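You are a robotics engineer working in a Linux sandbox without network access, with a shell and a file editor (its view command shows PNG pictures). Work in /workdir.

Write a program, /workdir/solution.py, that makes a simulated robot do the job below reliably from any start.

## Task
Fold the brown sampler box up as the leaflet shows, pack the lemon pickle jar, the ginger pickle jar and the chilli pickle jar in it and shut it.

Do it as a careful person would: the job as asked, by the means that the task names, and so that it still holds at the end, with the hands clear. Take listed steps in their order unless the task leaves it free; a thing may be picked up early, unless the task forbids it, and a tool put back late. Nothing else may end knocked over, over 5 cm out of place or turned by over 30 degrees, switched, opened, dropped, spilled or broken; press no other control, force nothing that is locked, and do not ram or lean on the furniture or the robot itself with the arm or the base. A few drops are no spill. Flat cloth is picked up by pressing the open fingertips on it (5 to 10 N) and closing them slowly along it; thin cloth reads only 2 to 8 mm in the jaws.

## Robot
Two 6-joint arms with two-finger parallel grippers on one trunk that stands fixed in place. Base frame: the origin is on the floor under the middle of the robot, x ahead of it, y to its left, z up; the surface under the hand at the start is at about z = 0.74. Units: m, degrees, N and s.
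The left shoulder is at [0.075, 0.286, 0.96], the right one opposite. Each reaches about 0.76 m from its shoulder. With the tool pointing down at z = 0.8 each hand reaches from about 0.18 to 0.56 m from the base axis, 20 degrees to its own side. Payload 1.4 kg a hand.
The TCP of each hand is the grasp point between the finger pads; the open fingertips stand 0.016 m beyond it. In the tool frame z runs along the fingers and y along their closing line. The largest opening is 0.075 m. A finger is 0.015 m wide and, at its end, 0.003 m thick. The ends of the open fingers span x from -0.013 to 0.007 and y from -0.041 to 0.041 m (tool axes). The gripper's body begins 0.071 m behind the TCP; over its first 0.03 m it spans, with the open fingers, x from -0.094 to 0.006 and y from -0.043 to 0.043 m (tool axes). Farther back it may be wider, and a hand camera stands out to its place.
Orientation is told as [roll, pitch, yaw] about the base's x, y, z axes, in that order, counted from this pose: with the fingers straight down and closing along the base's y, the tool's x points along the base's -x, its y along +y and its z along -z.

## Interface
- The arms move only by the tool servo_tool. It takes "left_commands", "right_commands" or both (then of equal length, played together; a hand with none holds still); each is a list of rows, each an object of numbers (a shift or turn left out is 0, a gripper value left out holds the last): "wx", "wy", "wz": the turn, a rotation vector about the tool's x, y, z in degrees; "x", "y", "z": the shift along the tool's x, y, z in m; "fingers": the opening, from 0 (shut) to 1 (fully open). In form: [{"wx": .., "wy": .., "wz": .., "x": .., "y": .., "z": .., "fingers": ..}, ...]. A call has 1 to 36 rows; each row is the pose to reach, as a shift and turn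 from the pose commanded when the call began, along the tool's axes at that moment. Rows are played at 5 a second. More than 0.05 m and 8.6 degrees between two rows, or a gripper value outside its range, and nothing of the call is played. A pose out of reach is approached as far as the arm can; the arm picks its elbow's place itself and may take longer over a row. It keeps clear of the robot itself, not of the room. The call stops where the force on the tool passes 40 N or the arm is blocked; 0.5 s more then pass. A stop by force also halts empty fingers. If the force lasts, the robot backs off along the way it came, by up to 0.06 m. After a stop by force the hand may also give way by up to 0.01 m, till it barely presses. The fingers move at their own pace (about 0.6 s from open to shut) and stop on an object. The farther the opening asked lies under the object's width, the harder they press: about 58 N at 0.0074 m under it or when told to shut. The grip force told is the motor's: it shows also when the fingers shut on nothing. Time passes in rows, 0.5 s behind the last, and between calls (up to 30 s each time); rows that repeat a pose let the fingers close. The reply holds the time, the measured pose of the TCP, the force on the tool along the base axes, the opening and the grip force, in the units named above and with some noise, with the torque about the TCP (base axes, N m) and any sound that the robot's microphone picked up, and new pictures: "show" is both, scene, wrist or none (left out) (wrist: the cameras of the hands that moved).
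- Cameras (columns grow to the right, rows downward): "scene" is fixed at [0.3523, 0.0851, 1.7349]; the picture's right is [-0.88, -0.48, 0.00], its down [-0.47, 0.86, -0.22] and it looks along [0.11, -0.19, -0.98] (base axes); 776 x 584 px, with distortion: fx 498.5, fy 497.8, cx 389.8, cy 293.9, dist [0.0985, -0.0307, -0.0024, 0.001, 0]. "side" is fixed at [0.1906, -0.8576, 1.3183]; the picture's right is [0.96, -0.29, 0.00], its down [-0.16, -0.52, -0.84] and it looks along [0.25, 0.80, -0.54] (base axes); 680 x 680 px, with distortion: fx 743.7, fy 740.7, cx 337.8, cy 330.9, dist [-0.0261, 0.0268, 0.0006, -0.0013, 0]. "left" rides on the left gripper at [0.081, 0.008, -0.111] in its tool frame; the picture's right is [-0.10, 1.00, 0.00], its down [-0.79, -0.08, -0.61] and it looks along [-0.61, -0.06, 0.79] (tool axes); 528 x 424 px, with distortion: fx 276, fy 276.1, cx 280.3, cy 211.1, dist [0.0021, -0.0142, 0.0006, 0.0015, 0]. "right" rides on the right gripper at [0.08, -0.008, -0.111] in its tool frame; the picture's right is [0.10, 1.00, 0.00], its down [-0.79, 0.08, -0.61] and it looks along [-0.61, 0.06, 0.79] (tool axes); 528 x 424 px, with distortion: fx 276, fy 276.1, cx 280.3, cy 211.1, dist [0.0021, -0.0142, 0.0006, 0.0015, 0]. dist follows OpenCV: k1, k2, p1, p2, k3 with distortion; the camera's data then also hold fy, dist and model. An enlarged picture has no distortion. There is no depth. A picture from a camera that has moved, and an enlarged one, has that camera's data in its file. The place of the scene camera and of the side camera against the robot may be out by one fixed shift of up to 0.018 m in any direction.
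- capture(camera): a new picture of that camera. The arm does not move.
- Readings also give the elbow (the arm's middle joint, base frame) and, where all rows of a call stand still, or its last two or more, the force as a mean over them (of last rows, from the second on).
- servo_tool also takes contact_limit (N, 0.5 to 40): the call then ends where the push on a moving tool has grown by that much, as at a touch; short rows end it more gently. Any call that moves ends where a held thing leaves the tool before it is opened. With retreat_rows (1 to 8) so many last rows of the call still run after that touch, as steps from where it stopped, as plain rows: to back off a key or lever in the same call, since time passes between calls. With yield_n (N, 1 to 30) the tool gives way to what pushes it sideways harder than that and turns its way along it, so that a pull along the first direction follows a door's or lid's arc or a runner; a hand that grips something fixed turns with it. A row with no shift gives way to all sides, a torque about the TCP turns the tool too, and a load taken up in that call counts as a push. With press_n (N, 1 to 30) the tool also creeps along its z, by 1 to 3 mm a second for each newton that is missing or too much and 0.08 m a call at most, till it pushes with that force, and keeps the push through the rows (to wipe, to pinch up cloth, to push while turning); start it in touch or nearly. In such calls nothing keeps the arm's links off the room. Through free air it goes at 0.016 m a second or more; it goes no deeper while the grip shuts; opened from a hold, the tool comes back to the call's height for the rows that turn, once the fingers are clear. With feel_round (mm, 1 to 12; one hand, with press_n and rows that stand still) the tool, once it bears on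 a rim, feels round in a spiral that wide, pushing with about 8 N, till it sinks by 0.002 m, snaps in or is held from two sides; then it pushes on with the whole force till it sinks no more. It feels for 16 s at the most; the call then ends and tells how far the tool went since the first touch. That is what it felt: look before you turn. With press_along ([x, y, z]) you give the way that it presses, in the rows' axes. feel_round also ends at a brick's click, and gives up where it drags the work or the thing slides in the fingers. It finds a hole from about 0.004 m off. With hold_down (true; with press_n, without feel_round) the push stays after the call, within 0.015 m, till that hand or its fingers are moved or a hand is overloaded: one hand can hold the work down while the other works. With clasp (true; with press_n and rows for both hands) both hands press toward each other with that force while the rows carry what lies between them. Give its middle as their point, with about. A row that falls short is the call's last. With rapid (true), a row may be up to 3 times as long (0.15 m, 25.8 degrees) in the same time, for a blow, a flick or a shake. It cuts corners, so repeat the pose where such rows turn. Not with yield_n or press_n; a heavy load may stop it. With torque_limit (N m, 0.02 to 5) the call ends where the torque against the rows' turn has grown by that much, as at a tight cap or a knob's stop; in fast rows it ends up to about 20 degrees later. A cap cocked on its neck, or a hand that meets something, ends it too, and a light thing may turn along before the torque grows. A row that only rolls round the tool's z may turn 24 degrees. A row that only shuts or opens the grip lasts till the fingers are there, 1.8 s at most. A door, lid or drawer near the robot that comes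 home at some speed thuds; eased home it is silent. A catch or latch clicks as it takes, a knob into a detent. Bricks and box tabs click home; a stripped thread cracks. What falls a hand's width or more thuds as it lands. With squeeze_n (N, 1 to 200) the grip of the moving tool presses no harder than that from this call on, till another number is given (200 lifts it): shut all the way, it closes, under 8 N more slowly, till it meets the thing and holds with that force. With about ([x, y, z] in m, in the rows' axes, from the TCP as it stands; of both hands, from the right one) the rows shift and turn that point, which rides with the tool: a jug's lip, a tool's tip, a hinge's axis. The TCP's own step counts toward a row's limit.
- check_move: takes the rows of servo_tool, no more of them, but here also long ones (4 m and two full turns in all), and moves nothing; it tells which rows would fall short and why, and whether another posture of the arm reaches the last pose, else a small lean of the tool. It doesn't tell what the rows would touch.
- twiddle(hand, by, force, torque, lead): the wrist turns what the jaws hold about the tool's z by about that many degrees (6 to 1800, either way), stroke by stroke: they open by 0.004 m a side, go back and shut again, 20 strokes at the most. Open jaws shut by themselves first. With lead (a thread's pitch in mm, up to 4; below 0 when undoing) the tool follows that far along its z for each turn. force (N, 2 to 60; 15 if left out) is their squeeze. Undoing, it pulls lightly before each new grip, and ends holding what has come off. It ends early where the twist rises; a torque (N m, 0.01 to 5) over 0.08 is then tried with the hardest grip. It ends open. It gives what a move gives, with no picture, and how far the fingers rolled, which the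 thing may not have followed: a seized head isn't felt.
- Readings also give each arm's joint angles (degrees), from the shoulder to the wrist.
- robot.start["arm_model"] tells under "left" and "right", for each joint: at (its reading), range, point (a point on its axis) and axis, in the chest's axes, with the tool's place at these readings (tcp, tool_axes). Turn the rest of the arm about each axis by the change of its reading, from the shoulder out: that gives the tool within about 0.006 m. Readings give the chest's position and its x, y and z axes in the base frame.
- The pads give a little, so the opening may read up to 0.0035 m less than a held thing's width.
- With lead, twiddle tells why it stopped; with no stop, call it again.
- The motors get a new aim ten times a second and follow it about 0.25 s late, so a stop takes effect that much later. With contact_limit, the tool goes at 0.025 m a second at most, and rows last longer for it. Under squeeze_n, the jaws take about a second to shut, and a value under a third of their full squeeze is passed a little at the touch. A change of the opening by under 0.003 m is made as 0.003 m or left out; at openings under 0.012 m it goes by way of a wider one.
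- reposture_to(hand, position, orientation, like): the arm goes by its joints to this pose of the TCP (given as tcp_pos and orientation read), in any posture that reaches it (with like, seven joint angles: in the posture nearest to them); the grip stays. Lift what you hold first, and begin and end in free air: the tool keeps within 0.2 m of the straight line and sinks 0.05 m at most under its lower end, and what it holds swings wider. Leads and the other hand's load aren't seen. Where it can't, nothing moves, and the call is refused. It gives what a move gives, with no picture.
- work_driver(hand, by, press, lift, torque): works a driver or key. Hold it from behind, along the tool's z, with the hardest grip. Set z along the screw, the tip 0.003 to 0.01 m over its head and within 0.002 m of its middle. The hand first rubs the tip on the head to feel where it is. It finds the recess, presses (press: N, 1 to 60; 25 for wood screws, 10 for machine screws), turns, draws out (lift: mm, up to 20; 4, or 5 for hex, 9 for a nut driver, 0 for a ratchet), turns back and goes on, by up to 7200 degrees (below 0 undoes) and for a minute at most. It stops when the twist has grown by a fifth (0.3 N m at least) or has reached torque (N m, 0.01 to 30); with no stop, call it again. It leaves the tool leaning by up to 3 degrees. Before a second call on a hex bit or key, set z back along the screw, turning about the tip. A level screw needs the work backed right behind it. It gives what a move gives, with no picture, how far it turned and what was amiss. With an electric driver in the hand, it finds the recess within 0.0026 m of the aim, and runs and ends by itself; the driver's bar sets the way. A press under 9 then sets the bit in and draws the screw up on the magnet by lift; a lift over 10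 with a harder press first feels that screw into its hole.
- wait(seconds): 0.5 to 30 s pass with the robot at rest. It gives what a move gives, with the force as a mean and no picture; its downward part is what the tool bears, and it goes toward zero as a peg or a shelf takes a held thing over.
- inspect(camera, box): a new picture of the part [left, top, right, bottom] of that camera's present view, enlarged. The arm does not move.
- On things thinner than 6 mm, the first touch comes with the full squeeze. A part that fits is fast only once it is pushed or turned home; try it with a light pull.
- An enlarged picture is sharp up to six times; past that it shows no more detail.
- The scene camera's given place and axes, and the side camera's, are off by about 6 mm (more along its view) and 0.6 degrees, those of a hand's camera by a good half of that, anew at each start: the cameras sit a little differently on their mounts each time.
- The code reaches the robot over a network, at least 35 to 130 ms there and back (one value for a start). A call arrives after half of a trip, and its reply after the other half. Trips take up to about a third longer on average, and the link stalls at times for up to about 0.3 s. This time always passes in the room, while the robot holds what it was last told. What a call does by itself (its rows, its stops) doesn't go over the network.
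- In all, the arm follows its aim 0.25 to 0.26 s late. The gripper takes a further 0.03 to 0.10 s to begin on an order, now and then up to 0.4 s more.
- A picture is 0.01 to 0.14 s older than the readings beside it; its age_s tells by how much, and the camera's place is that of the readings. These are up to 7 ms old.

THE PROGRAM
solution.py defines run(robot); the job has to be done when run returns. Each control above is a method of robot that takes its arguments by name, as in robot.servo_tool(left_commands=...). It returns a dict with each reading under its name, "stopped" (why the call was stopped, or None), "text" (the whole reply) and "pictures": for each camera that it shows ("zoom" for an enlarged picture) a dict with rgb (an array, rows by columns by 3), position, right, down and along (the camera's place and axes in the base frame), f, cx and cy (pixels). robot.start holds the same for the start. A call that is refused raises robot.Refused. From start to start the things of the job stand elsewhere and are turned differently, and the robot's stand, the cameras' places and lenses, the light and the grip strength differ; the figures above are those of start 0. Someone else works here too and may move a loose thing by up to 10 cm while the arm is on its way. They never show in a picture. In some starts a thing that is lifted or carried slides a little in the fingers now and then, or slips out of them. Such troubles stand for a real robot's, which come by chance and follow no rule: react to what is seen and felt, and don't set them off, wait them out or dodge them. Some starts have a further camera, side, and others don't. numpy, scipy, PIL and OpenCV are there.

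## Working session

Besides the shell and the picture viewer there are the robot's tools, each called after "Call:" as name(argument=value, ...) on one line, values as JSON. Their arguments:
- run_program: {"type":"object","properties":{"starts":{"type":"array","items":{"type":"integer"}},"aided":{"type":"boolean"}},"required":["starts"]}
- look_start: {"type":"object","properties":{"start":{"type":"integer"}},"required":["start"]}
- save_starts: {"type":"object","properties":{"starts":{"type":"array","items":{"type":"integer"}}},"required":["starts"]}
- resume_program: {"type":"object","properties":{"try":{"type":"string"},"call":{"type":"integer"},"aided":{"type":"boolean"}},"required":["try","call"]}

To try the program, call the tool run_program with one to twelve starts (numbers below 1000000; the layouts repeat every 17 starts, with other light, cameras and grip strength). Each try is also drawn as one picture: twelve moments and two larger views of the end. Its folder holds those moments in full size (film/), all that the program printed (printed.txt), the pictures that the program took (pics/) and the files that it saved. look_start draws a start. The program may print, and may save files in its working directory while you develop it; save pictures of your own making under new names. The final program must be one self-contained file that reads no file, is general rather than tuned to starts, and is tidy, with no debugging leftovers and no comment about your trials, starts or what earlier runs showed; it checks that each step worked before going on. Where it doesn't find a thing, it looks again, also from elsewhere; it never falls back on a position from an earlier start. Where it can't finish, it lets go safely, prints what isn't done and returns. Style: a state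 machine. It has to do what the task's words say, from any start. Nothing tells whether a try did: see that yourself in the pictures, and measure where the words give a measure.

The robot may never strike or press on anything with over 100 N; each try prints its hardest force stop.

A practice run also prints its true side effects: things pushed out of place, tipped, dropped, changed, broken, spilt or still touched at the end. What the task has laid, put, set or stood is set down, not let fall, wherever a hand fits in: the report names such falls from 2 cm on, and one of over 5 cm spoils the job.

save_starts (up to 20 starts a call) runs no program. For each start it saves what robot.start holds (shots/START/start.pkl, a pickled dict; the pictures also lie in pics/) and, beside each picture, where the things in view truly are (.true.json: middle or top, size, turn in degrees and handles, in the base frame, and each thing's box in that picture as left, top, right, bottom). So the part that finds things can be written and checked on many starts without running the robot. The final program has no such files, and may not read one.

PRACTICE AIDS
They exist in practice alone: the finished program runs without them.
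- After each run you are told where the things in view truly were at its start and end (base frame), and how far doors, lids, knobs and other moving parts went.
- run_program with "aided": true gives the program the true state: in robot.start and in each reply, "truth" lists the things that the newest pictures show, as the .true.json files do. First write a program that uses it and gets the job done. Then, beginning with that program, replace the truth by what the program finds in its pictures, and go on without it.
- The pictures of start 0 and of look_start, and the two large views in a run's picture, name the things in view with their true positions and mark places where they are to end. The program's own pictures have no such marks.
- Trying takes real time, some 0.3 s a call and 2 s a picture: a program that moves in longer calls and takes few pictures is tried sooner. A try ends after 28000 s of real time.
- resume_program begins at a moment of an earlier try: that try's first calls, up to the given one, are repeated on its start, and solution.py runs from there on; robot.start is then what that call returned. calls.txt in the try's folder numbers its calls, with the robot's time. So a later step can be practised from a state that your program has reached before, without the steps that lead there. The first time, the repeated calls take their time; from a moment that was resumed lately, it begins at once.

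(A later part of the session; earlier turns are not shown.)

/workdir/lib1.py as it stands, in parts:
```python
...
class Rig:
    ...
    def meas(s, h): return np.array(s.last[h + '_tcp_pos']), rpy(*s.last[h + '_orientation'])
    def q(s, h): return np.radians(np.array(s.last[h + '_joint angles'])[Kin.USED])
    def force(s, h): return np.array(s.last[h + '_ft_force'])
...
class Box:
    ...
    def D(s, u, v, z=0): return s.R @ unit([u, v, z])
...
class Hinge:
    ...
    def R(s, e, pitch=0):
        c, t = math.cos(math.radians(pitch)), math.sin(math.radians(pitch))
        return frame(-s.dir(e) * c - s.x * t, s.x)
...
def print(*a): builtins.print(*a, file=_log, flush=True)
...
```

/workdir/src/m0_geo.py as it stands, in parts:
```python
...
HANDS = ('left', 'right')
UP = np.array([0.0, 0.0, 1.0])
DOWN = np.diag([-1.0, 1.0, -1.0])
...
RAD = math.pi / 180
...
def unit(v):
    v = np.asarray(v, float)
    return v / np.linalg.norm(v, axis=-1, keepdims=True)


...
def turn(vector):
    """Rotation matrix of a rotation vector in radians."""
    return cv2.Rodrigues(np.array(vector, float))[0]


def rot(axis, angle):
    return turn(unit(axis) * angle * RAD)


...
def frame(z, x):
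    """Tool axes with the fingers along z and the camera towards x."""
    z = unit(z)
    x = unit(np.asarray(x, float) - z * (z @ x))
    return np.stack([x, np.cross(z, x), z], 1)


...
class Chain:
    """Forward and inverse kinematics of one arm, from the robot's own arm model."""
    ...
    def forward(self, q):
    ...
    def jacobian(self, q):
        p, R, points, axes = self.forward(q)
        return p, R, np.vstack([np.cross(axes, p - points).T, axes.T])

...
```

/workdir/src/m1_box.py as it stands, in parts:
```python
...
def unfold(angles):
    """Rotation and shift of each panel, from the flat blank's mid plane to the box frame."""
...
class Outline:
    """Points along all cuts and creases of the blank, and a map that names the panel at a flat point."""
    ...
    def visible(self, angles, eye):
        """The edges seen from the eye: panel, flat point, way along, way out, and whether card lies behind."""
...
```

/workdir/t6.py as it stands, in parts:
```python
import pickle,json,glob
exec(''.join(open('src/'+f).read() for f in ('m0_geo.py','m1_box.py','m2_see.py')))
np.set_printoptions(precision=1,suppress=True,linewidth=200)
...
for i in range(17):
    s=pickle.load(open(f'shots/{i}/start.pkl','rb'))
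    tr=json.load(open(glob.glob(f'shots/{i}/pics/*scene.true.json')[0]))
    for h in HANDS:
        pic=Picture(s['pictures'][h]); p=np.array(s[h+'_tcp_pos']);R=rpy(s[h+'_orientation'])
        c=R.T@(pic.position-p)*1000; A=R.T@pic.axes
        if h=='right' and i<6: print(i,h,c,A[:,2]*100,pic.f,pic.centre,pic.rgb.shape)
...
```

View /workdir/v/a.png

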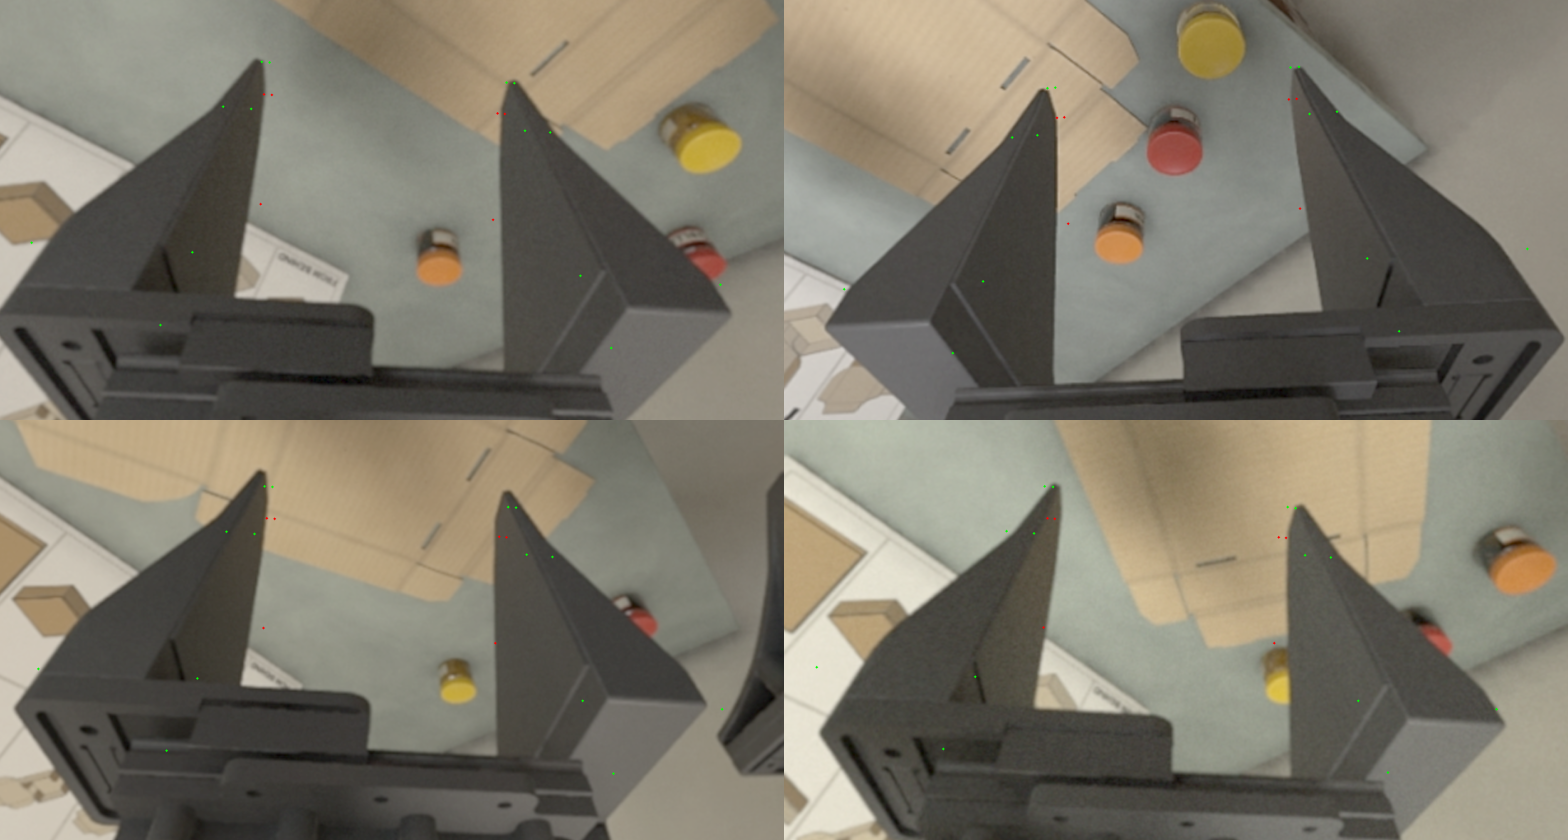

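```bash
cd /workdir && cat > src/m2_see.py <<'E'
# ---------------------------------------------------------------- seeing

class Picture:
    """An undistorted picture with its camera data and the colour features that tell card from the rest."""

    def __init__(self, data):
        rgb = data['rgb']
        self.f, self.centre = data['f'], np.array([data['cx'], data['cy']])
        if 'dist' in data:
            K = np.array([[self.f, 0, data['cx']], [0, data.get('fy', self.f), data['cy']], [0, 0, 1]])
            plain = K.copy()
            plain[1, 1] = self.f
            rgb = cv2.undistort(np.maximum(rgb, 1), K, np.array(data['dist'], float), None, plain)
        self.rgb = rgb
        self.position = np.array(data['position'], float)
        u, _, v = np.linalg.svd(np.stack([data['right'], data['down'], data['along']], 1))
        self.axes = u @ v
        r, g, b = np.log(cv2.GaussianBlur(rgb.astype(np.float32), (0, 0), 0.7) + 6).transpose(2, 0, 1)
        self.warmth, self.redness, self.light = g - b + 0.3 * (r - g), r - g, (r + g) / 2
        self.hidden = cv2.dilate((rgb.max(2) == 0).astype(np.float32), np.ones((5, 5)))

    def pixels(self, X):
        return X[..., :2] / np.maximum(X[..., 2:], 1e-3) * self.f + self.centre

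    def hide(self, corners, margin):
        """Leaves out the part of the picture that a convex body covers; its corners are in the camera's axes."""
        a, b = corners[corners[:, 2] > 0.02][:, None], corners[corners[:, 2] <= 0.02][None]
        if len(a):
            cut = a + (b - a) * (a[..., 2:] - 0.02) / (a[..., 2:] - b[..., 2:])
            uv = self.pixels(np.vstack([a[:, 0], cut.reshape(-1, 3)]))
            hull = cv2.convexHull(np.round(np.clip(uv, -9000, 9000)).astype(np.int32))
            cv2.fillConvexPoly(self.hidden, hull, 1)
            cv2.polylines(self.hidden, [hull], True, 1, 2 * margin + 1)

    def sample(self, layer, uv, outside=0):
        uv = uv.astype(np.float32)
        return cv2.remap(layer, uv[..., 0], uv[..., 1], cv2.INTER_LINEAR, None, cv2.BORDER_CONSTANT, outside)

    def cuts(self, uv, normal, reach):
        """Warmth, light and cover along the normals through these points."""
        grid = uv[:, None] + np.arange(-reach - 4, reach + 5)[None, :, None] * normal[:, None]
        along = (normal[:, ::-1] * [1, -1])[:, None]
        warmth, light = (np.mean([self.sample(layer, grid + k * along) for k in (-3, -1.5, 0, 1.5, 3)], 0)
                         for layer in (self.warmth, self.light))
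        return warmth, light, np.maximum(self.sample(self.hidden, grid + 2 * along, 1), self.sample(self.hidden, grid - 2 * along, 1))


def at(cut, k):
    return cut[:, 4 + k:cut.shape[1] - 4 + k]


def drop(cut):
    return (at(cut, -1) + at(cut, -2) - at(cut, 1) - at(cut, 2)) / 2


def ramp(x, low, high):
    return np.clip((x - low) / (high - low), 0, 1)


def thinned(strength):
    peak = cv2.dilate(strength.astype(np.float32), np.ones((1, 5)))
    return strength ** 4 / np.maximum(peak, 1e-3) ** 3 / np.maximum(peak, 1) / 2


def card_edges(picture, uv, normal, backed, reach):
    """How much each offset along the normals looks like an edge of card, and which points are in sight."""
    warmth, light, hidden = picture.cuts(uv, normal, reach)
    inside = warmth[:, :reach + 2][hidden[:, :reach + 2] < 0.1]
    warmth = warmth - (np.percentile(inside, 65) if len(inside) else 0)
    card = ramp(np.abs(at(warmth, -3) + at(warmth, -4)) / 2, 0.2, 0.11)
    rim = np.maximum(drop(warmth) - 0.03, 0) / 0.1 + ramp(drop(light), 0.15, 0.6) * 0.6
    rim *= 0.3 + 0.7 * np.maximum(ramp(np.minimum(at(warmth, 3), at(warmth, 4)), -0.06, -0.14), ramp(at(light, -3) - at(light, 3), 0.5, 0.8))
    shade = np.abs(drop(light) - (at(light, -4) - at(light, -2) + at(light, 2) - at(light, 4)) * 0.4)
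    seen = np.maximum(at(hidden, -3), at(hidden, 3)) < 0.1
    return thinned(np.where(backed[:, None], np.maximum(shade - 0.03, 0) / 0.15, rim) * card * seen), seen[:, reach]


def align(edges, A, start, scatter, weight):
    """The whitened state z that best lays the points on their edges, when they move by A @ z pixels."""
    reach = edges.shape[1] // 2
    t, rows = np.arange(-reach, reach + 1), np.arange(len(A))
    Z = np.vstack([start, start + np.random.default_rng(0).normal(size=(1500, len(start))) * scatter])

    def blurred(table, sigma):
        return table @ np.exp(-0.5 * ((t[:, None] - t[None]) / sigma) ** 2)

    def look_up(table, Z):
        k = np.clip((Z - start) @ A.T + reach, 0, 2 * reach - 1e-3)
        i = k.astype(int)
        return table[rows, i] * (1 - k + i) + table[rows, i + 1] * (k - i)

    def cost(mass, Z):
        return 0.5 * (Z ** 2).sum(1) - 2 * np.log(1 + np.minimum(look_up(mass, Z), 1.5) / 0.25) @ weight

    sigmas = [s for s in (7, 5, 3.5, 2.5) if s < reach / 3] + [1.8, 1.3, 1.3]
    for keep, sigma in zip([40, 40, 20, 20, 10, 10, 10], sigmas):
        mass, moment = blurred(edges, sigma), blurred(edges * t, sigma)
        Z = Z[np.argsort(cost(mass, Z))[:keep if scatter else 1]]
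        for _ in range(3):
            m = look_up(mass, Z)
            w = 4 * weight * m / (m + 0.25) / sigma ** 2
            target = look_up(moment, Z) / (m + 1e-6) + A @ start
            H = (A.T * w[:, None]) @ A + np.eye(len(start))
            Z = np.linalg.solve(H, ((w * target) @ A)[..., None])[..., 0]
    best = np.argmin(cost(mass, Z))
    return Z[best], H[best], np.minimum(look_up(mass, Z)[best] * 1.5, 1)


def fit_outline(picture, x0, P, outline, score, guess=None):
    """Updates the state (x0, P) so that a model's outline lies on the picture's edges.

    outline(x) gives a function from the state to points in the camera's axes, the ways along and
    across the edge at each point, their weights and their tags; score rates offsets across the edges."""
    values, vectors = np.linalg.eigh(P)
    L = vectors[:, values > 1e-13] * np.sqrt(values[values > 1e-13])
    z = np.zeros(L.shape[1]) if guess is None else np.linalg.lstsq(L, guess - x0, rcond=None)[0]
    for limit, scatter in ((48, 1.0), (20, 0.3), (7, 0.0)):
        x = x0 + L @ z
        points, along, across, weight, tags = outline(x)
        X = points(x)
        uv = picture.pixels(X)
        keep = (X[:, 2] > 0.03) & (uv > 0).all(1) & (uv < picture.rgb.shape[1::-1]).all(1)
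        if keep.sum() < 12:
            return None
        uv, tags = uv[keep], tags[keep]
        along, across = (picture.pixels(X + d / 1000)[keep] - uv for d in (along, across))
        normal = unit(along)[:, ::-1] * [1, -1]
        normal *= np.sign((normal * across).sum(1) + 1e-9)[:, None]
        moved = np.array([picture.pixels(points(x + d)[keep]) - uv for d in np.eye(len(x)) * 1e-5])
        A = (moved * normal).sum(2).T / 1e-5 @ L
        reach = int(np.clip(3 * np.percentile(np.linalg.norm(A, axis=1), 95) + 4, 7, limit))
        edges, seen = score(picture, uv, normal, tags, reach)
        weight = weight[keep] * np.minimum(1, np.linalg.norm(along, axis=1) * 0.8)
        z, H, support = align(edges, A, z, scatter, weight)
    return dict(x=x0 + L @ z, P=L @ np.linalg.inv(H) @ L.T, surprise=z @ z,
                tags=tags[seen], support=support[seen], weight=weight[seen], uv=uv[seen])
E
cat > t7.py <<'E'
import pickle,json,glob
from scipy.optimize import least_squares
exec(''.join(open('src/'+f).read() for f in ('m0_geo.py','m1_box.py','m2_see.py')))
np.set_printoptions(precision=1,suppress=True,linewidth=200)
def rpy(a): return Rotation.from_euler('xyz',a,degrees=True).as_matrix()@DOWN
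def sil(th):
    y1,y2,y3,y4,x1,x2,x3,zt=th
    C=np.array([(5,y4,-35),(5,y3,-20),(5,y2,-5),(5,y1,zt),(5,0,zt),(x1,0,13),(x2,0,0),(x3,0,-22)],float)
    N=[5,5,7,1,0,6,6]; P=[];D=[]
    for a,b,n in zip(C,C[1:],N):
        for k in range(n): P.append(a+(b-a)*(k+.5)/n); D.append(unit(b-a))
    P=np.array(P)+[0,37.5,0];D=np.array(D); Oo=np.array([(0,1,0)]*17+[(0,0,1)]+[(0,-1,0)]*12,float)
    m=np.array([1,-1,1]); return np.vstack([P,P*m]),np.vstack([D,D*m]),np.vstack([Oo,Oo*m])
def fscore(pic,uv,normal,tags,reach):
    w,l,h=pic.cuts(uv,normal,reach)
    return thinned(np.maximum(-drop(l)-.05,0)/.25*ramp(at(l,-3),4.5,4.1)),np.ones(len(uv),bool)
th=np.array([2,6.5,12,19,-8,-19,-38,16.]); D=[]
for i in range(17):
    s=pickle.load(open(f'shots/{i}/start.pkl','rb'))
    for h in HANDS:
        pic=Picture(s['pictures'][h]); p=np.array(s[h+'_tcp_pos']);R=rpy(s[h+'_orientation'])
        D.append((pic,R.T@(pic.position-p),R.T@pic.axes,h))
for it in range(5):
    P,Al,Ac=sil(th); rows=[];rhs=[];X=[];S=[]
    for k,(pic,c,A,h) in enumerate(D):
        def pts(x,P=P): return (P/1000-c-x[:3])@(turn(x[3:])@A)
        r=fit_outline(pic,np.zeros(6),np.diag([.003]*3+[.3*RAD]*3)**2,lambda x:(pts,Al@A,Ac@A,np.full(len(P),.5),np.arange(len(P))),fscore)
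        x=r['x'];X.append(x);S.append(r['support'].mean()); uv=pic.pixels(pts(x)); al=unit(pic.pixels(pts(x)+Al@A/1000)-uv); n=al[:,::-1]*[1,-1]; n*=np.sign((n*(pic.pixels(pts(x)+Ac@A/1000)-uv)).sum(1))[:,None]
        e,_=fscore(pic,uv,n,None,4); t=np.arange(-4,5); ok=e.sum(1)>.5; d=(e@t)/(e.sum(1)+1e-9)
        Jt=np.stack([((pic.pixels(pts(x,sil(th+v*.01)[0]))-uv)*n).sum(1)/.01 for v in np.eye(8)],1)
        Jx=np.stack([((pic.pixels(pts(x+v*1e-5))-uv)*n).sum(1)/1e-5 for v in np.eye(6)],1)
        M=np.zeros((len(P)+6,8+6*34)); M[:-6,:8]=Jt*ok[:,None]*2; M[:-6,8+6*k:14+6*k]=Jx*ok[:,None]*2; sg=np.array([.003]*3+[.3*RAD]*3); M[-6:,8+6*k:14+6*k]=np.diag(1/sg)
        rows.append(M); rhs.append(np.r_[d*ok*2,-x/sg])
    M=np.vstack(rows);b=np.concatenate(rhs); sol=np.linalg.lstsq(M,b,rcond=None)[0]; th=th+sol[:8]; X=np.array(X)
    print(th,'rms',np.std(b-M@sol)/2,'sup',np.min(S).round(2),np.mean(S).round(2))
print('mean',X[:,:3].mean(0)*1000,X[:,3:].mean(0)/RAD,'sd',X[:,:3].std(0)*1000,X[:,3:].std(0)/RAD,'post',np.sqrt(np.diag(r['P']))*1000)
print(X[0::2,:3].mean(0)*1000,X[1::2,:3].mean(0)*1000)
E
python t7.py
```

```text
[  2.3   6.1  11.7  18.2 -11.5 -22.8 -36.1  17.8] rms 0.3652099159184189 sup 0.65 0.95
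[  2.4   6.4  12.1  18.6 -12.6 -22.9 -36.5  18.7] rms 0.38350776586680857 sup 0.55 0.97
[  2.3   6.4  12.3  18.7 -13.1 -23.3 -36.9  19.2] rms 0.3837991566400533 sup 0.54 0.97
[  2.3   6.5  12.4  18.8 -13.5 -23.5 -37.2  19.4] rms 0.3862612930347983 sup 0.55 0.97
[  2.3   6.5  12.4  18.8 -13.7 -23.6 -37.3  19.5] rms 0.39027279681563815 sup 0.55 0.97
mean [-2.5  0.1  5.9] [-0.1  0.   0. ] sd [2.8 2.  3.6] [0.1 0.1 0.1] post [0.4 0.7 0.5 3.3 3.9 4.4]
[-2.   0.3  5.1] [-2.9 -0.1  6.8]
```

```bash
cd /workdir && python - <<'E'
s=open('t7.py').read()
s=s.replace("y1,y2,y3,y4,x1,x2,x3,zt=th","y1,y2,y3,y4,x1,x2,x3,xa,y0=th; zt=16")
s=s.replace("C=np.array([(5,y4,-35),(5,y3,-20),(5,y2,-5),(5,y1,zt),(5,0,zt),(x1,0,13),(x2,0,0),(x3,0,-22)],float)","C=np.array([(5,y4,-35),(5,y3,-20),(5,y2,-5),(xa,y1,zt),(xa,y0,zt),(x1,y0,13),(x2,y0,0),(x3,y0,-22)],float)")
s=s.replace("[2,6.5,12,19,-8,-19,-38,16.]","[3,7.5,13,20,-12,-22,-38,6.,1]").replace("np.eye(8)","np.eye(9)").replace("8+6*","9+6*").replace("14+6*k","15+6*k").replace(":8]",":9]")
open('t7.py','w').write(s)
E
python t7.py
```

```text
[  3.1   8.1  13.7  20.2 -13.7 -24.2 -37.8   6.8   1.6] rms 0.35736000893575043 sup 0.68 0.97
[  3.1   8.2  13.9  20.4 -14.  -24.1 -37.9   7.    1.6] rms 0.35085576650677247 sup 0.68 0.98
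[  3.    8.2  14.   20.5 -14.2 -24.2 -38.    7.1   1.6] rms 0.35115879926291715 sup 0.68 0.98
[  3.    8.3  14.1  20.5 -14.3 -24.3 -38.1   7.1   1.6] rms 0.3514040544996359 sup 0.68 0.98
[  3.    8.3  14.1  20.5 -14.4 -24.3 -38.1   7.2   1.7] rms 0.3519092216464606 sup 0.69 0.98
mean [0.4 0.2 1.6] [-0.1  0.  -0. ] sd [3.  2.1 3. ] [0.1 0.1 0.1] post [0.4 0.7 0.6 3.4 4.1 4.3]
[0.5 0.9 1.3] [ 0.3 -0.5  1.9]
```

```bash
cd /workdir && cat >> src/m2_see.py <<'E'


def finger_shape(width):
    """Corners of the convex pieces of a hand, in the tool's axes: two fingers, the body and the camera."""
    finger = np.array([(7, 0, 17), (-14, 0, 17), (7, 4, 17), (7, 25, -42), (7, 27, -62), (7, 0, -72), (-84, 0, -62), (-84, 14, -72)]) + [0, width / 2, 0]
    body = np.array([(x, y, z) for x in (-94, 14) for y in (-60, 60) for z in (-64, -190)])
    camera = np.array([(x, y, z) for x in (0, 105) for y in (-25, 25) for z in (-95, -160)])
    return [piece / 1000 for piece in (finger, finger * [1, -1, 1], body, camera)]


def finger_outline():
    """Points on the outline of the open fingers as their own camera sees it, with the ways along and across."""
    corners = np.array([(5, 58, -35), (5, 51.6, -20), (5, 45.8, -5), (7, 40.5, 16), (7, 39.2, 16), (-14.4, 39.2, 13), (-24.3, 39.2, 0), (-38.1, 39.2, -22)])
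    ways = [(0, 1, 0)] * 3 + [(0, 0, 1)] + [(0, -1, 0)] * 3
    rows = np.array([(a + (b - a) * (k + 0.5) / n, unit(b - a), way)
                     for a, b, n, way in zip(corners, corners[1:], (5, 5, 7, 1, 0, 6, 6), ways) for k in range(n)])
    return np.vstack([rows, rows * [1, -1, 1]]).transpose(1, 0, 2)


def finger_edges(picture, uv, normal, tags, reach):
    light = picture.cuts(uv, normal, reach)[1]
    return thinned(np.maximum(-drop(light) - 0.05, 0) / 0.25 * ramp(at(light, -3), 4.5, 4.1)), np.ones(len(uv), bool)


def fit_mount(picture, position, axes):
    """The camera's true place and axes on its hand, from where its picture shows the open fingers."""
    X, along, across = finger_outline()

    def outline(_):
        return (lambda x: (X / 1000 - position - x[:3]) @ turn(x[3:]) @ axes,
                along @ axes, across @ axes, np.full(len(X), 0.5), np.arange(len(X)))

    fit = fit_outline(picture, np.zeros(6), np.diag([0.003] * 3 + [0.3 * RAD] * 3) ** 2, outline, finger_edges)
    return position + fit['x'][:3], turn(fit['x'][3:]) @ axes, fit['support'].mean()


def box_outline(edges, place):
    """The outline function of the box, where place(x) gives its crease angles and its pose in the camera."""
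    def outline(x):
        angles, R, t = place(x)
        panel, flat, along, across, backed = edges.visible(angles, -R.T @ t * 1000)

        def points(x):
            angles, R, t = place(x)
            Rs, ts = unfold(angles)
            return (np.einsum('nij,nj->ni', Rs[panel], flat) + ts[panel]) @ R.T / 1000 + t

        return points, along @ R.T, across @ R.T, np.where(backed, 0.08, 0.2), np.stack([panel, backed], 1)
    return outline
E
sed -i 's/def card_edges(picture, uv, normal, backed, reach)/def card_edges(picture, uv, normal, tags, reach)/; s/np.where(backed\[:, None\], np.maximum(shade/np.where(tags[:, 1:], np.maximum(shade/' src/m2_see.py
cat > t4.py <<'E'
import pickle,time,sys
exec(''.join(open('src/'+f).read() for f in ('m0_geo.py','m1_box.py','m2_see.py')))
np.set_printoptions(precision=1,suppress=True,linewidth=200)
O=Outline()
def rpy(a): return Rotation.from_euler('xyz',a,degrees=True).as_matrix()@DOWN
def tb(truth):
    b=[t for t in truth if t['name']=='brown sampler box'][0]; return np.r_[b['centre'][:2],.74],rot(UP,b['yaw']-90)
def draw(pic,r):
    im=pic.rgb[:,:,::-1].copy(); im[pic.hidden>0,0]=120
    for uv,s,b in zip(r['uv'],r['support'],r['tags'][:,1]): cv2.circle(im,tuple(np.round(uv*8).astype(int)),8,((255,255,0) if b else (0,255,0)) if s>.5 else (0,0,255),-1,16,3)
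    return im
if __name__=='__main__':
    out=[];ims=[]; acc=np.zeros((600,1140,3));ws=np.zeros((600,1140,1))
    G=np.stack([*np.meshgrid(np.arange(1140)/2-355,np.arange(600)/2-150),np.full((600,1140),3.)],-1)/1000
    for i in (2,3,9,12):
        d,model=pickle.load(open(f'runs/074_start{i}/data.pkl','rb')); mount={}
        c,RB=tb([x for x in d if x[0]=='scene'][0][3])
        for k,(cam,p,last,truth) in enumerate(d):
            if cam not in HANDS: continue
            p=dict(p); p['rgb']=cv2.imdecode(p['rgb'],1); pic=Picture(p)
            tp,tR=np.array(last[cam+'_tcp_pos']),rpy(last[cam+'_orientation'])
            if cam not in mount or mount[cam][2]<.9: mount[cam]=fit_mount(pic,tR.T@(pic.position-tp),tR.T@pic.axes)
            mp,mR,_=mount[cam]
            for piece in finger_shape(75)[:3]: pic.hide((piece-mp)@mR,1)
            def place(x):
                Rt=turn(x[3:])@tR; Rc=Rt@mR; return np.zeros(14),Rc.T@RB,Rc.T@(c-tp-x[:3]-Rt@mp)
            t0=time.time(); r=fit_outline(pic,np.zeros(6),np.diag([.007]*3+[2.5*RAD]*3)**2,box_outline(O,place),card_edges)
            if r is None: continue
            out.append((i,cam,last,r,model))
            if k%8==1 and i==2: print(i,cam,r['x'][:3]*1000,r['x'][3:]/RAD,np.sqrt(np.diag(r['P']))[:3]*1000,'sup %.2f n %d t %.2f'%(r['support'][r['tags'][:,1]==0].mean(),len(r['uv']),time.time()-t0))
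            if k%32==1: ims.append(cv2.resize(draw(pic,r),(528,424)))
            _,R,t=place(r['x']); X=G@R.T+t; uv=pic.pixels(X); w=((1-pic.sample(pic.hidden,uv,1))*(X[...,2]>.05)/np.linalg.norm(X,axis=2)**6)[...,None]
            acc+=pic.sample(pic.rgb,uv)*w; ws+=w
    pickle.dump(out,open('v/fits.pkl','wb'))
    print(np.percentile([o[3]['support'][o[3]['tags'][:,1]==0].mean() for o in out],[0,5,25,50,100])*100)
    cv2.imwrite('v/a.png',np.hstack(ims[:3]))
    M=np.clip(acc/(ws+1e-9)*1.4,0,255).astype(np.uint8)[:,:,::-1].copy(); cv2.imwrite('v/mos.png',M); M=cv2.resize(M,None,fx=1.5,fy=1.5,interpolation=cv2.INTER_CUBIC)
    for p in O.point: cv2.circle(M,tuple(np.round((((p[:2]+[355,150])*2+.5)*1.5-.5)*8).astype(int)),6,(0,0,255),-1,16,3)
    cv2.imwrite('v/b.png',M)
E
python t4.py
```

```text
2 right [ 7.5 -8.3  0.5] [-2.9  0.7  2.7] [1.8 3.2 0.8] sup 0.98 n 110 t 0.05
2 right [ 2.2 -0.8  0.6] [-2.2  0.8  2.3] [1.6 1.  0.5] sup 0.98 n 235 t 0.07
2 right [-1.1 -2.6 -4.2] [-1.5 -1.2  2.2] [0.9 0.6 0.6] sup 0.95 n 146 t 0.10
2 left [-6.6 -8.2 -0.2] [-1.1 -0.7 -0.7] [1.8 1.7 0.8] sup 0.93 n 208 t 0.11
2 left [-1.4 -7.7 -0.5] [-1.4 -2.4 -0.4] [0.6 0.6 0.7] sup 0.94 n 246 t 0.13
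2 left [-4.3 -7.7  1.1] [-1.4 -1.1 -0.6] [0.8 0.6 0.5] sup 0.91 n 232 t 0.12
[ 74.1  79.7  93.4  96.4 100. ]
```

View /workdir/v/a.png

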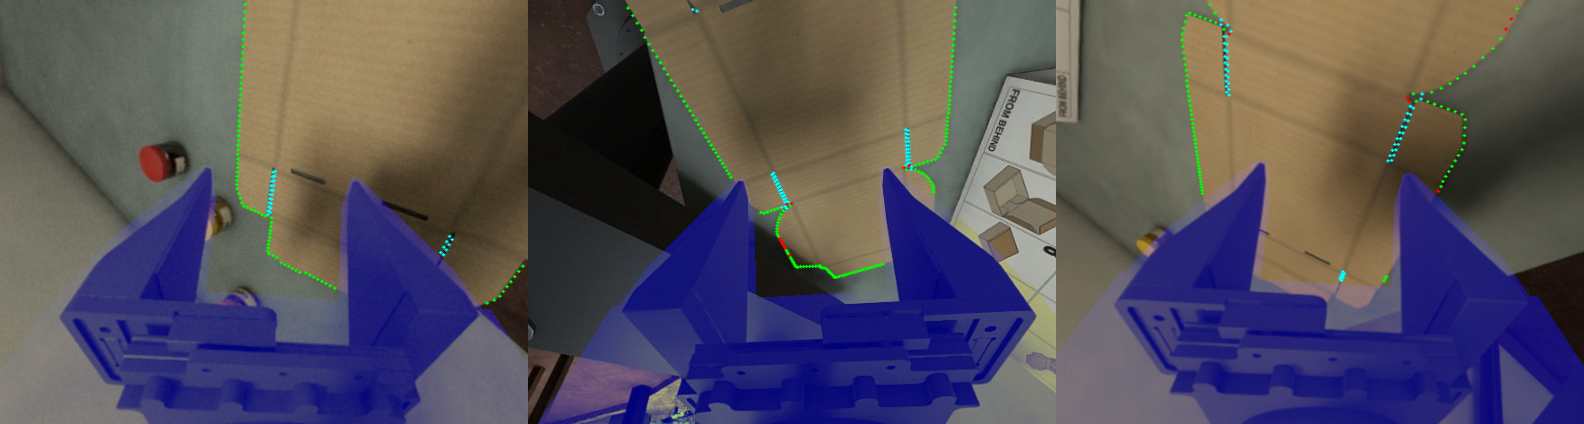

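View /workdir/v/b.png

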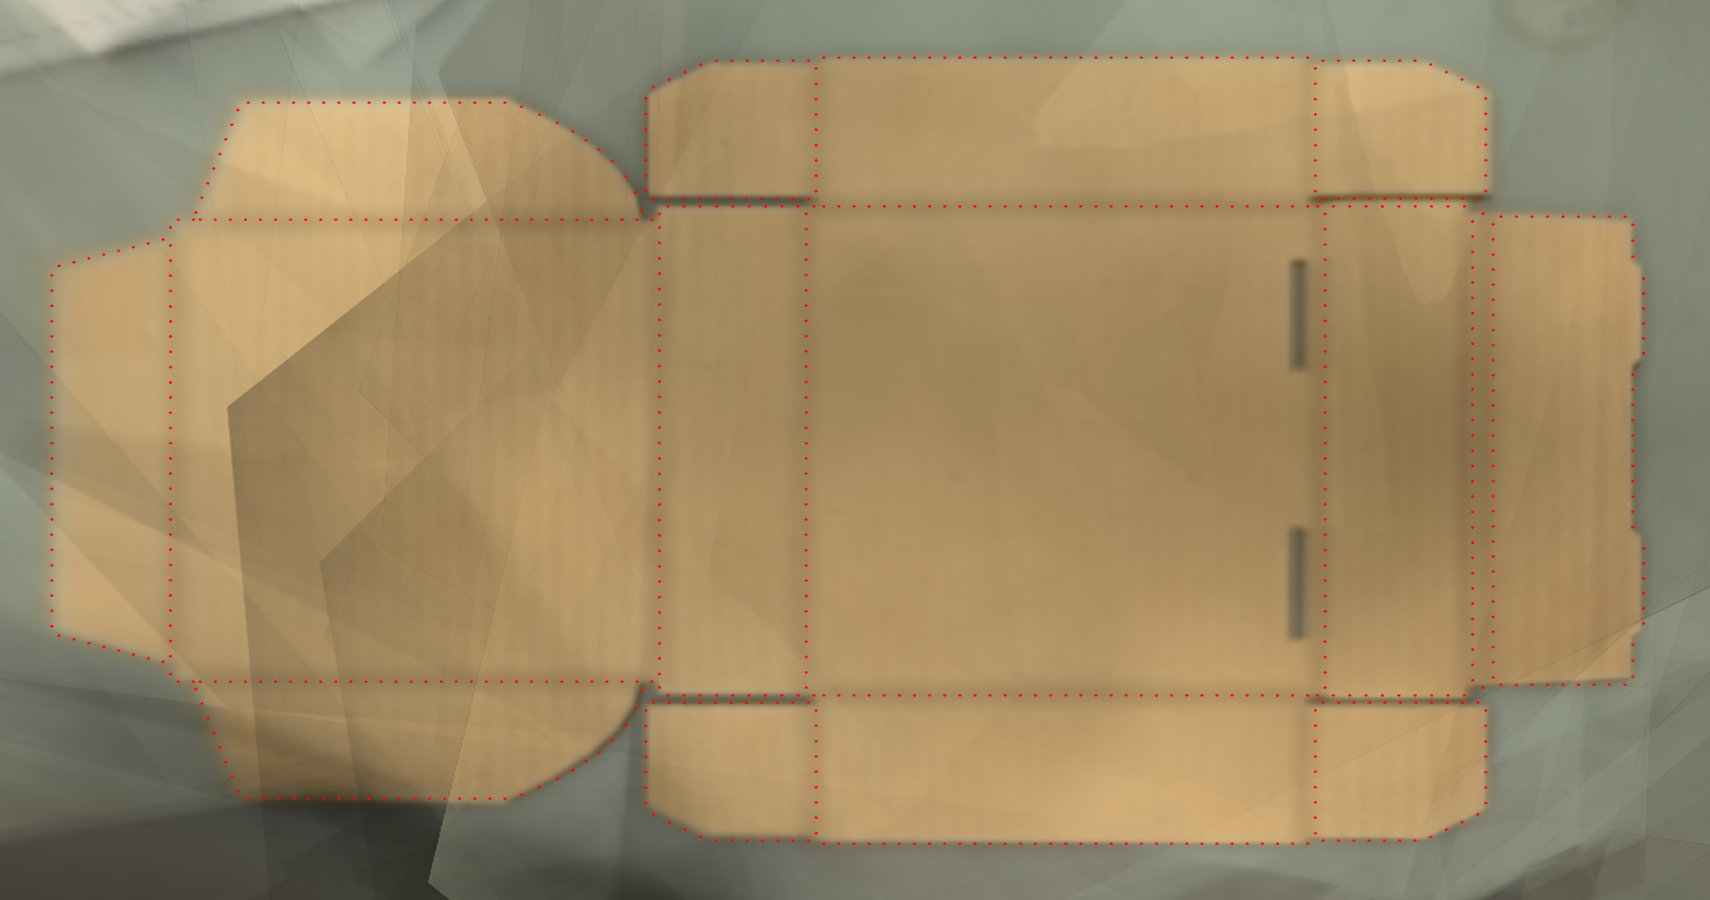

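```bash
cd /workdir && cat > t8.py <<'E'
import pickle
exec(''.join(open('src/'+f).read() for f in ('m0_geo.py',)))
np.set_printoptions(precision=2,suppress=True,linewidth=200)
F=pickle.load(open('v/fits.pkl','rb'))
import matplotlib; matplotlib.use('Agg'); import matplotlib.pyplot as plt
fig,ax=plt.subplots(2,6,figsize=(18,6))
for n,(i,h) in enumerate([(i,h) for i in (2,3,9,12) for h in HANDS]):
    D=[f for f in F if f[0]==i and f[1]==h]; K=Chain(D[0][4][h],np.array([0,0,.96])); E=[];S=[];G=[];dq=[];q0=None; mis=[]
    for _,_,last,r,_ in D:
        q=np.array(last[h+'_joint angles'])[Chain.JOINTS]*RAD; p,R,J=K.jacobian(q); Ji=np.linalg.inv(J); mis.append((p-last[h+'_tcp_pos'])*1000)
        E.append(Ji@r['x']/RAD); S.append(np.sqrt(np.diag(Ji@r['P']@Ji.T))/RAD); _,_,pts,axs=K.forward(q)
        com=p+R@[0,0,-.1]; g=np.array([a@np.cross(com-o,[0,0,-9.81]) for a,o in zip(axs,pts)]); G.append(g); dq.append(np.sign(q-q0) if q0 is not None else 0*q); q0=q
    E,S,G,dq=map(np.array,(E,S,G,dq)); m=np.median(E,0)
    print(i,h[0],'med',m,'sd',E.std(0),'post',np.median(S,0),'fk',np.abs(mis).max().round(1))
    for j in range(6):
        ok=S[:,j]<2*np.median(S[:,j]); ax[0,j].plot(G[ok,j],E[ok,j]-m[j],'.'); ax[1,j].plot(dq[ok,j]+n*.05,E[ok,j]-m[j],'.')
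plt.tight_layout(); plt.savefig('v/a.png',dpi=80)
E
python t8.py
```

```text
Traceback (most recent call last):
  File "/workdir/t8.py", line 5, in <module>
    import matplotlib; matplotlib.use('Agg'); import matplotlib.pyplot as plt
    ^^^^^^^^^^^^^^^^^
ModuleNotFoundError: No module named 'matplotlib'
```

View /workdir/v/a.png

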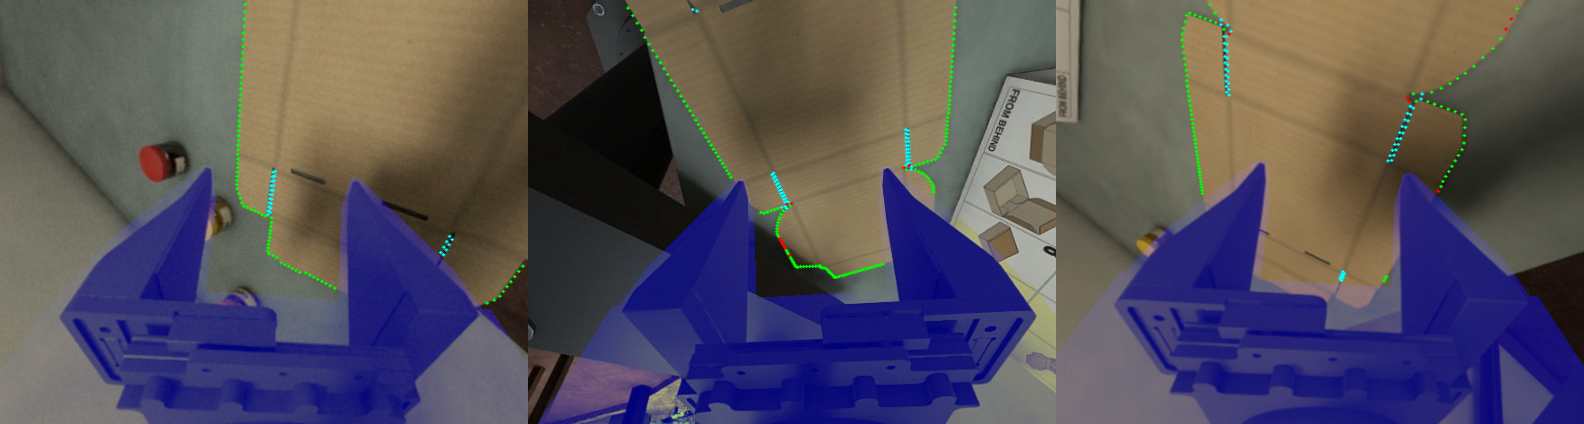

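```bash
cd /workdir && cat > t8.py <<'E'
import pickle
exec(''.join(open('src/'+f).read() for f in ('m0_geo.py',)))
np.set_printoptions(precision=2,suppress=True,linewidth=200)
F=pickle.load(open('v/fits.pkl','rb'))
A=[[] for _ in range(6)]
for n,(i,h) in enumerate([(i,h) for i in (2,3,9,12) for h in HANDS]):
    D=[f for f in F if f[0]==i and f[1]==h]; K=Chain(D[0][4][h],np.array([0,0,.96])); E=[];S=[];G=[];dq=[];q0=None; mis=[];T=[];RR=[]
    for _,_,last,r,_ in D:
        q=np.array(last[h+'_joint angles'])[Chain.JOINTS]*RAD; p,R,J=K.jacobian(q); Ji=np.linalg.inv(J); mis.append((p-last[h+'_tcp_pos'])*1000)
        E.append(Ji@r['x']/RAD); S.append(np.sqrt(np.diag(Ji@r['P']@Ji.T))/RAD); _,_,pts,axs=K.forward(q); T.append(R.T@r['x'][:3]*1000); RR.append(R.T@r['x'][3:]/RAD)
        com=p+R@[0,0,-.1]; g=np.array([a@np.cross(com-o,[0,0,-9.81]) for a,o in zip(axs,pts)]); G.append(g); dq.append(np.sign(q-q0) if q0 is not None else 0*q); q0=q
    E,S,G,dq=map(np.array,(E,S,G,dq)); m=np.median(E,0)
    print(i,h[0],'med',m,'sd',E.std(0),'| tool',np.mean(T,0).round(1),np.std(T,0).round(1),np.mean(RR,0).round(1),np.std(RR,0).round(1))
    for j in range(6):
        X=np.stack([np.ones(len(E)),G[:,j],np.tanh(G[:,j]/.05),dq[:,j]],1); w=1/np.hypot(S[:,j],.1); c=np.linalg.lstsq(X*w[:,None],E[:,j]*w,rcond=None)[0]
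        A[j].append(np.r_[c[1:],np.sqrt(np.average((E[:,j]-X@c)**2,weights=w*w))])
print('post',np.median(S,0),np.abs(mis).max())
for j in (3,4,5): print(j,np.array(A[j]).T)
E
python t8.py
```

```text
2 l med [ 1.06 -1.09  1.66 -2.19 -0.06  0.51] sd [0.41 0.55 1.01 0.93 0.48 0.53] | tool [-6.  -5.3 -0. ] [3.6 3.5 1.4] [-0.3 -1.5  0.7] [0.6 0.5 0.4]
2 r med [ 0.76  1.19 -1.56  1.81  1.69 -1.94] sd [0.6  0.59 0.85 0.75 0.52 0.75] | tool [-0.5 -3.2 -0.8] [2.4 2.6 2. ] [ 1.   1.5 -2.7] [0.6 1.1 0.6]
3 l med [ 1.12 -4.77  8.02 -6.67 -1.32 -0.56] sd [0.56 3.48 6.79 4.97 0.69 0.95] | tool [-6.7 -5.9 -4.3] [6.7 5.  4.5] [ 0.2 -2.8  1.9] [1.6 0.7 1.4]
3 r med [-0.45 -2.7   4.04 -3.78 -0.79  0.22] sd [0.47 0.79 1.57 1.28 0.4  0.71] | tool [-0.2  0.4 -1.8] [2.3 2.6 1.6] [-0.7 -1.9  0.3] [1.4 0.8 0.9]
9 l med [-1.19  2.2  -3.59  4.67 -2.07  1.6 ] sd [0.33 1.53 2.88 1.87 0.44 0.35] | tool [ 4.8 -3.   2.8] [2.9 4.2 6.1] [ 3.1  1.3 -2.5] [1.1 1.1 1. ]
9 r med [-0.05  0.76 -0.96  1.44  0.17 -0.3 ] sd [0.57 0.77 1.24 0.94 0.42 0.8 ] | tool [ 0.8 -0.2 -0.4] [3.5 2.5 2.3] [-0.5  0.9 -0.2] [0.6 0.5 0.5]
12 l med [ 0.97  2.32 -4.25  3.6   3.23 -0.03] sd [0.44 0.79 1.68 1.31 0.63 0.67] | tool [1.2 1.6 0.7] [1.1 2.4 2.3] [-2.1  2.1  0.6] [1.3 1.4 0.4]
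12 r med [ 0.57 -1.91  1.86 -2.41 -0.75  2.1 ] sd [0.8  0.99 1.52 1.09 0.58 1.12] | tool [-1.8  3.4 -0.7] [2.7 3.9 2.3] [ 0.  -1.7  0.8] [1.2 0.7 0.8]
post [0.37 0.67 0.75 0.49 0.34 0.47] 0.6417065689217072
3 [[  2.91   1.54  28.44   1.94  -8.1    0.77 -12.05  -0.14]
 [ -0.2  -28.09  -5.99   0.91   0.46  41.95  86.95 172.44]
 [  0.03   0.16  -2.17  -0.16  -0.24   0.     0.35  -0.09]
 [  0.71   0.54   4.12   0.65   1.15   0.7    0.69   0.64]]
4 [[ 0.21 -0.98  0.18  0.42 -0.58 -0.41 -3.85 -0.77]
 [ 0.15  0.1   0.62 -0.06  0.15 -0.05  1.33  0.24]
 [ 0.04 -0.21  0.13  0.06 -0.08 -0.19 -0.44 -0.03]
 [ 0.26  0.34  0.32  0.19  0.32  0.33  0.45  0.57]]
5 [[ 0.38  9.97  8.79  5.75  3.27 -2.17 -9.67  6.79]
 [-0.27 -1.72 -1.32 -0.61 -0.34 -0.04  1.46 -0.47]
 [ 0.01  0.04  0.07 -0.11 -0.12 -0.35  0.11 -0.09]
 [ 0.36  0.41  0.44  0.3   0.22  0.46  0.33  0.91]]
```

```bash
cd /workdir && cat > t9.py <<'E'
import pickle
from scipy.optimize import minimize
exec(''.join(open('src/'+f).read() for f in ('m0_geo.py',)))
np.set_printoptions(precision=2,suppress=True,linewidth=200)
F=pickle.load(open('v/fits.pkl','rb'))
def sk(v): return np.array([[0,-v[2],v[1]],[v[2],0,-v[0]],[-v[1],v[0],0]])
sets=[]
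names=['toolT','toolR','j123','j456','baseT','baseR','wristT','wristR','sag123','sag456','sin','play123','play456','nT','nR','gpT','gpR','armR','armT']
for i in (2,3,9,12):
  for h in HANDS:
    D=[f for f in F if f[0]==i and f[1]==h]; K=Chain(D[0][4][h],np.array([0,0,.96])); B=[];Y=[];C=[];Js=[];Q=[]
    for k,(_,_,last,r,_) in enumerate(D):
        q=np.array(last[h+'_joint angles'])[Chain.JOINTS]*RAD; p,R,J=K.jacobian(q); _,_,pts,axs=K.forward(q); Z=np.zeros((3,3))
        com=p+R@[0,0,-.1]; g=np.array([a@np.cross(com-o,[0,0,-9.81]) for a,o in zip(axs,pts)])
        Rw=frame(axs[4],axs[3]); Rw2=frame(axs[5],axs[4]); Ra=frame(axs[2],pts[3]-pts[2])
        rotat=lambda o,Rr: np.vstack([-sk(p-o)@Rr,Rr])*RAD
        B.append([np.vstack([R,Z])*.001,np.vstack([Z,R])*RAD,J[:,:3]*RAD,J[:,3:]*RAD,np.vstack([np.eye(3),Z])*.001,rotat(pts[0],np.eye(3)),np.vstack([Rw2,Z])*.001,rotat(pts[4],Rw2),J[:,:3]*g[:3]*RAD*.1,J[:,3:]*g[3:]*RAD,np.hstack([J*np.sin(q),J*np.cos(q)])*RAD,rotat(pts[3],Ra),np.vstack([Ra,Z])*.001])
        P0=np.diag([.007]*3+[2.5*RAD]*3)**2; I=np.linalg.inv(r['P'])-np.linalg.inv(P0)+np.eye(6)*1e-3; Cv=np.linalg.inv(I)
        Y.append(Cv@np.linalg.inv(r['P'])@r['x']); C.append(Cv); Js.append(J); Q.append(q)
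        if i in(2,9) and h=='right' and 7<=k<=11: print(r['x'][:3]*1000,r['x'][3:]/RAD)
    from scipy.linalg import block_diag as bd
    Ks=[(lambda M:M@M.T)(np.vstack([b[j] for b in B])) for j in range(13)]; Q=np.array(Q); G=np.exp(-.5*(((Q[:,None]-Q[None])/.7)**2).sum(2))
    Ks=Ks[:11]+[bd(*[J[:,:3]@J[:,:3].T*RAD**2 for J in Js]),bd(*[J[:,3:]@J[:,3:].T*RAD**2 for J in Js]),np.kron(np.eye(len(Y)),np.diag([1e-6]*3+[0]*3)),np.kron(np.eye(len(Y)),np.diag([0]*3+[RAD**2]*3)),np.kron(G,np.diag([1e-6]*3+[0]*3)),np.kron(G,np.diag([0]*3+[RAD**2]*3))]+Ks[11:]
    sets.append((np.concatenate(Y),bd(*C),np.array(Ks)))
def nll(s,act):
    v=np.zeros(len(names)); v[act]=np.exp(2*s); t=0;g=np.zeros(len(act))
    for y,C,Ks in sets:
        Kk=C+np.tensordot(v,Ks,1); Ki=np.linalg.inv(Kk); a=Ki@y; t+=.5*y@a+.5*np.linalg.slogdet(Kk)[1]; M=Ki-np.outer(a,a); g+=np.array([(M*Ks[j]).sum()*v[j] for j in act])
    return t,g
for sel in (['toolT','toolR','play123','play456','nT','nR'],['j123','j456','play123','play456','nT','nR'],['toolT','toolR','j123','j456','play123','play456','nT','nR'],names):
    act=[names.index(n) for n in sel]; r=minimize(nll,np.zeros(len(act))-.5,args=(act,),jac=True,method='L-BFGS-B',bounds=[(-5,3)]*len(act))
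    v=np.zeros(len(names)); v[act]=np.exp(2*r.x); E=[]
    for y,C,Ks in sets:
        Ki=np.linalg.inv(C+np.tensordot(v,Ks,1)); a=Ki@y
        for k in range(0,len(y),6):
            if np.sqrt(np.diag(C)[k:k+3].sum())<.002: E.append(np.linalg.solve(Ki[k:k+6,k:k+6],a[k:k+6]))
    E=np.array(E); print(round(r.fun),{n:round(float(np.exp(s)),2) for n,s in zip(sel,r.x) if s>-3.5},'loo',E[:,:3].std(0)*1000,E[:,3:].std(0)/RAD,len(E))
E
python t9.py
```

```text
[ 1.2  -0.62  0.93] [-2.34  0.57  2.26]
[0.94 0.4  1.07] [-2.26  0.64  2.38]
[ 2.16 -0.76  0.61] [-2.16  0.81  2.32]
[ 3.43 -1.1   0.62] [-2.03  1.28  2.44]
[0.76 0.02 1.32] [-2.16  0.48  2.44]
[-0.21 -6.84 -0.77] [-1.37  1.04 -0.09]
[-0.52 -6.56 -1.16] [-1.46  1.03  0.08]
[-0.74 -6.11 -1.11] [-1.49  1.09  0.2 ]
[-0.44 -6.02 -0.88] [-1.78  1.02 -0.15]
[-1.24 -3.91 -0.15] [-1.85  0.92  0.03]
-4869 {'toolT': 2.91, 'toolR': 1.51, 'play123': 0.31, 'play456': 0.08, 'nT': 2.28, 'nR': 0.92} loo [4.   3.44 2.32] [1.18 1.04 0.62] 88
-5359 {'j123': 1.97, 'j456': 2.06, 'play123': 0.17, 'nT': 1.86, 'nR': 0.32} loo [2.31 2.58 2.19] [0.56 0.68 0.31] 88
-5467 {'toolT': 3.38, 'toolR': 0.33, 'j123': 1.63, 'j456': 2.12, 'play123': 0.14, 'nT': 1.49, 'nR': 0.25} loo [2.68 2.41 2.02] [0.55 0.59 0.31] 88
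-5937 {'toolT': 0.41, 'toolR': 0.29, 'j456': 1.83, 'baseT': 6.29, 'baseR': 0.63, 'wristT': 0.98, 'sag123': 0.6, 'sag456': 0.78, 'sin': 0.11, 'play123': 0.13, 'gpT': 1.45, 'gpR': 0.31, 'armT': 0.37} loo [1.71 1.6  1.54] [0.42 0.46 0.19] 88
```

```bash
cd /workdir
cat > t10.py <<'E'
import pickle,json,glob
exec(''.join(open('src/'+f).read() for f in ('m0_geo.py','m1_box.py','m2_see.py')))
ims=[]
# corridor axes: a=(x+y)/sqrt2 to the left, b=(x-y)/sqrt2 up
A,Bb=np.meshgrid(np.linspace(.75,-.25,260),np.linspace(.72,.08,167)); G=np.stack([(A+Bb)/2**.5,(A-Bb)/2**.5,A*0+.74],-1)
for i in range(17):
    s=pickle.load(open(f'shots/{i}/start.pkl','rb')); pic=Picture(s['pictures']['scene'])
    im=pic.sample(pic.rgb,pic.pixels((G-pic.position)@pic.axes))[:,:,::-1]; im=(255*(im/255.)**.7).astype(np.uint8)
    for v in (.8,.9): im[::3,int((.75-v/2**.5)*259)]=(0,0,255)
    for v in (.7,.27): im[int((.72-v/2**.5)/.64*166),::3]=(0,0,255)
    cv2.putText(im,str(i),(3,160),0,.5,(255,255,255),1); ims.append(im)
ims.append(ims[0]*0)
cv2.imwrite('v/a.png',np.vstack([np.hstack(ims[k:k+6]) for k in range(0,18,6)]))
E
python t10.py
```

```text
(no output)
```

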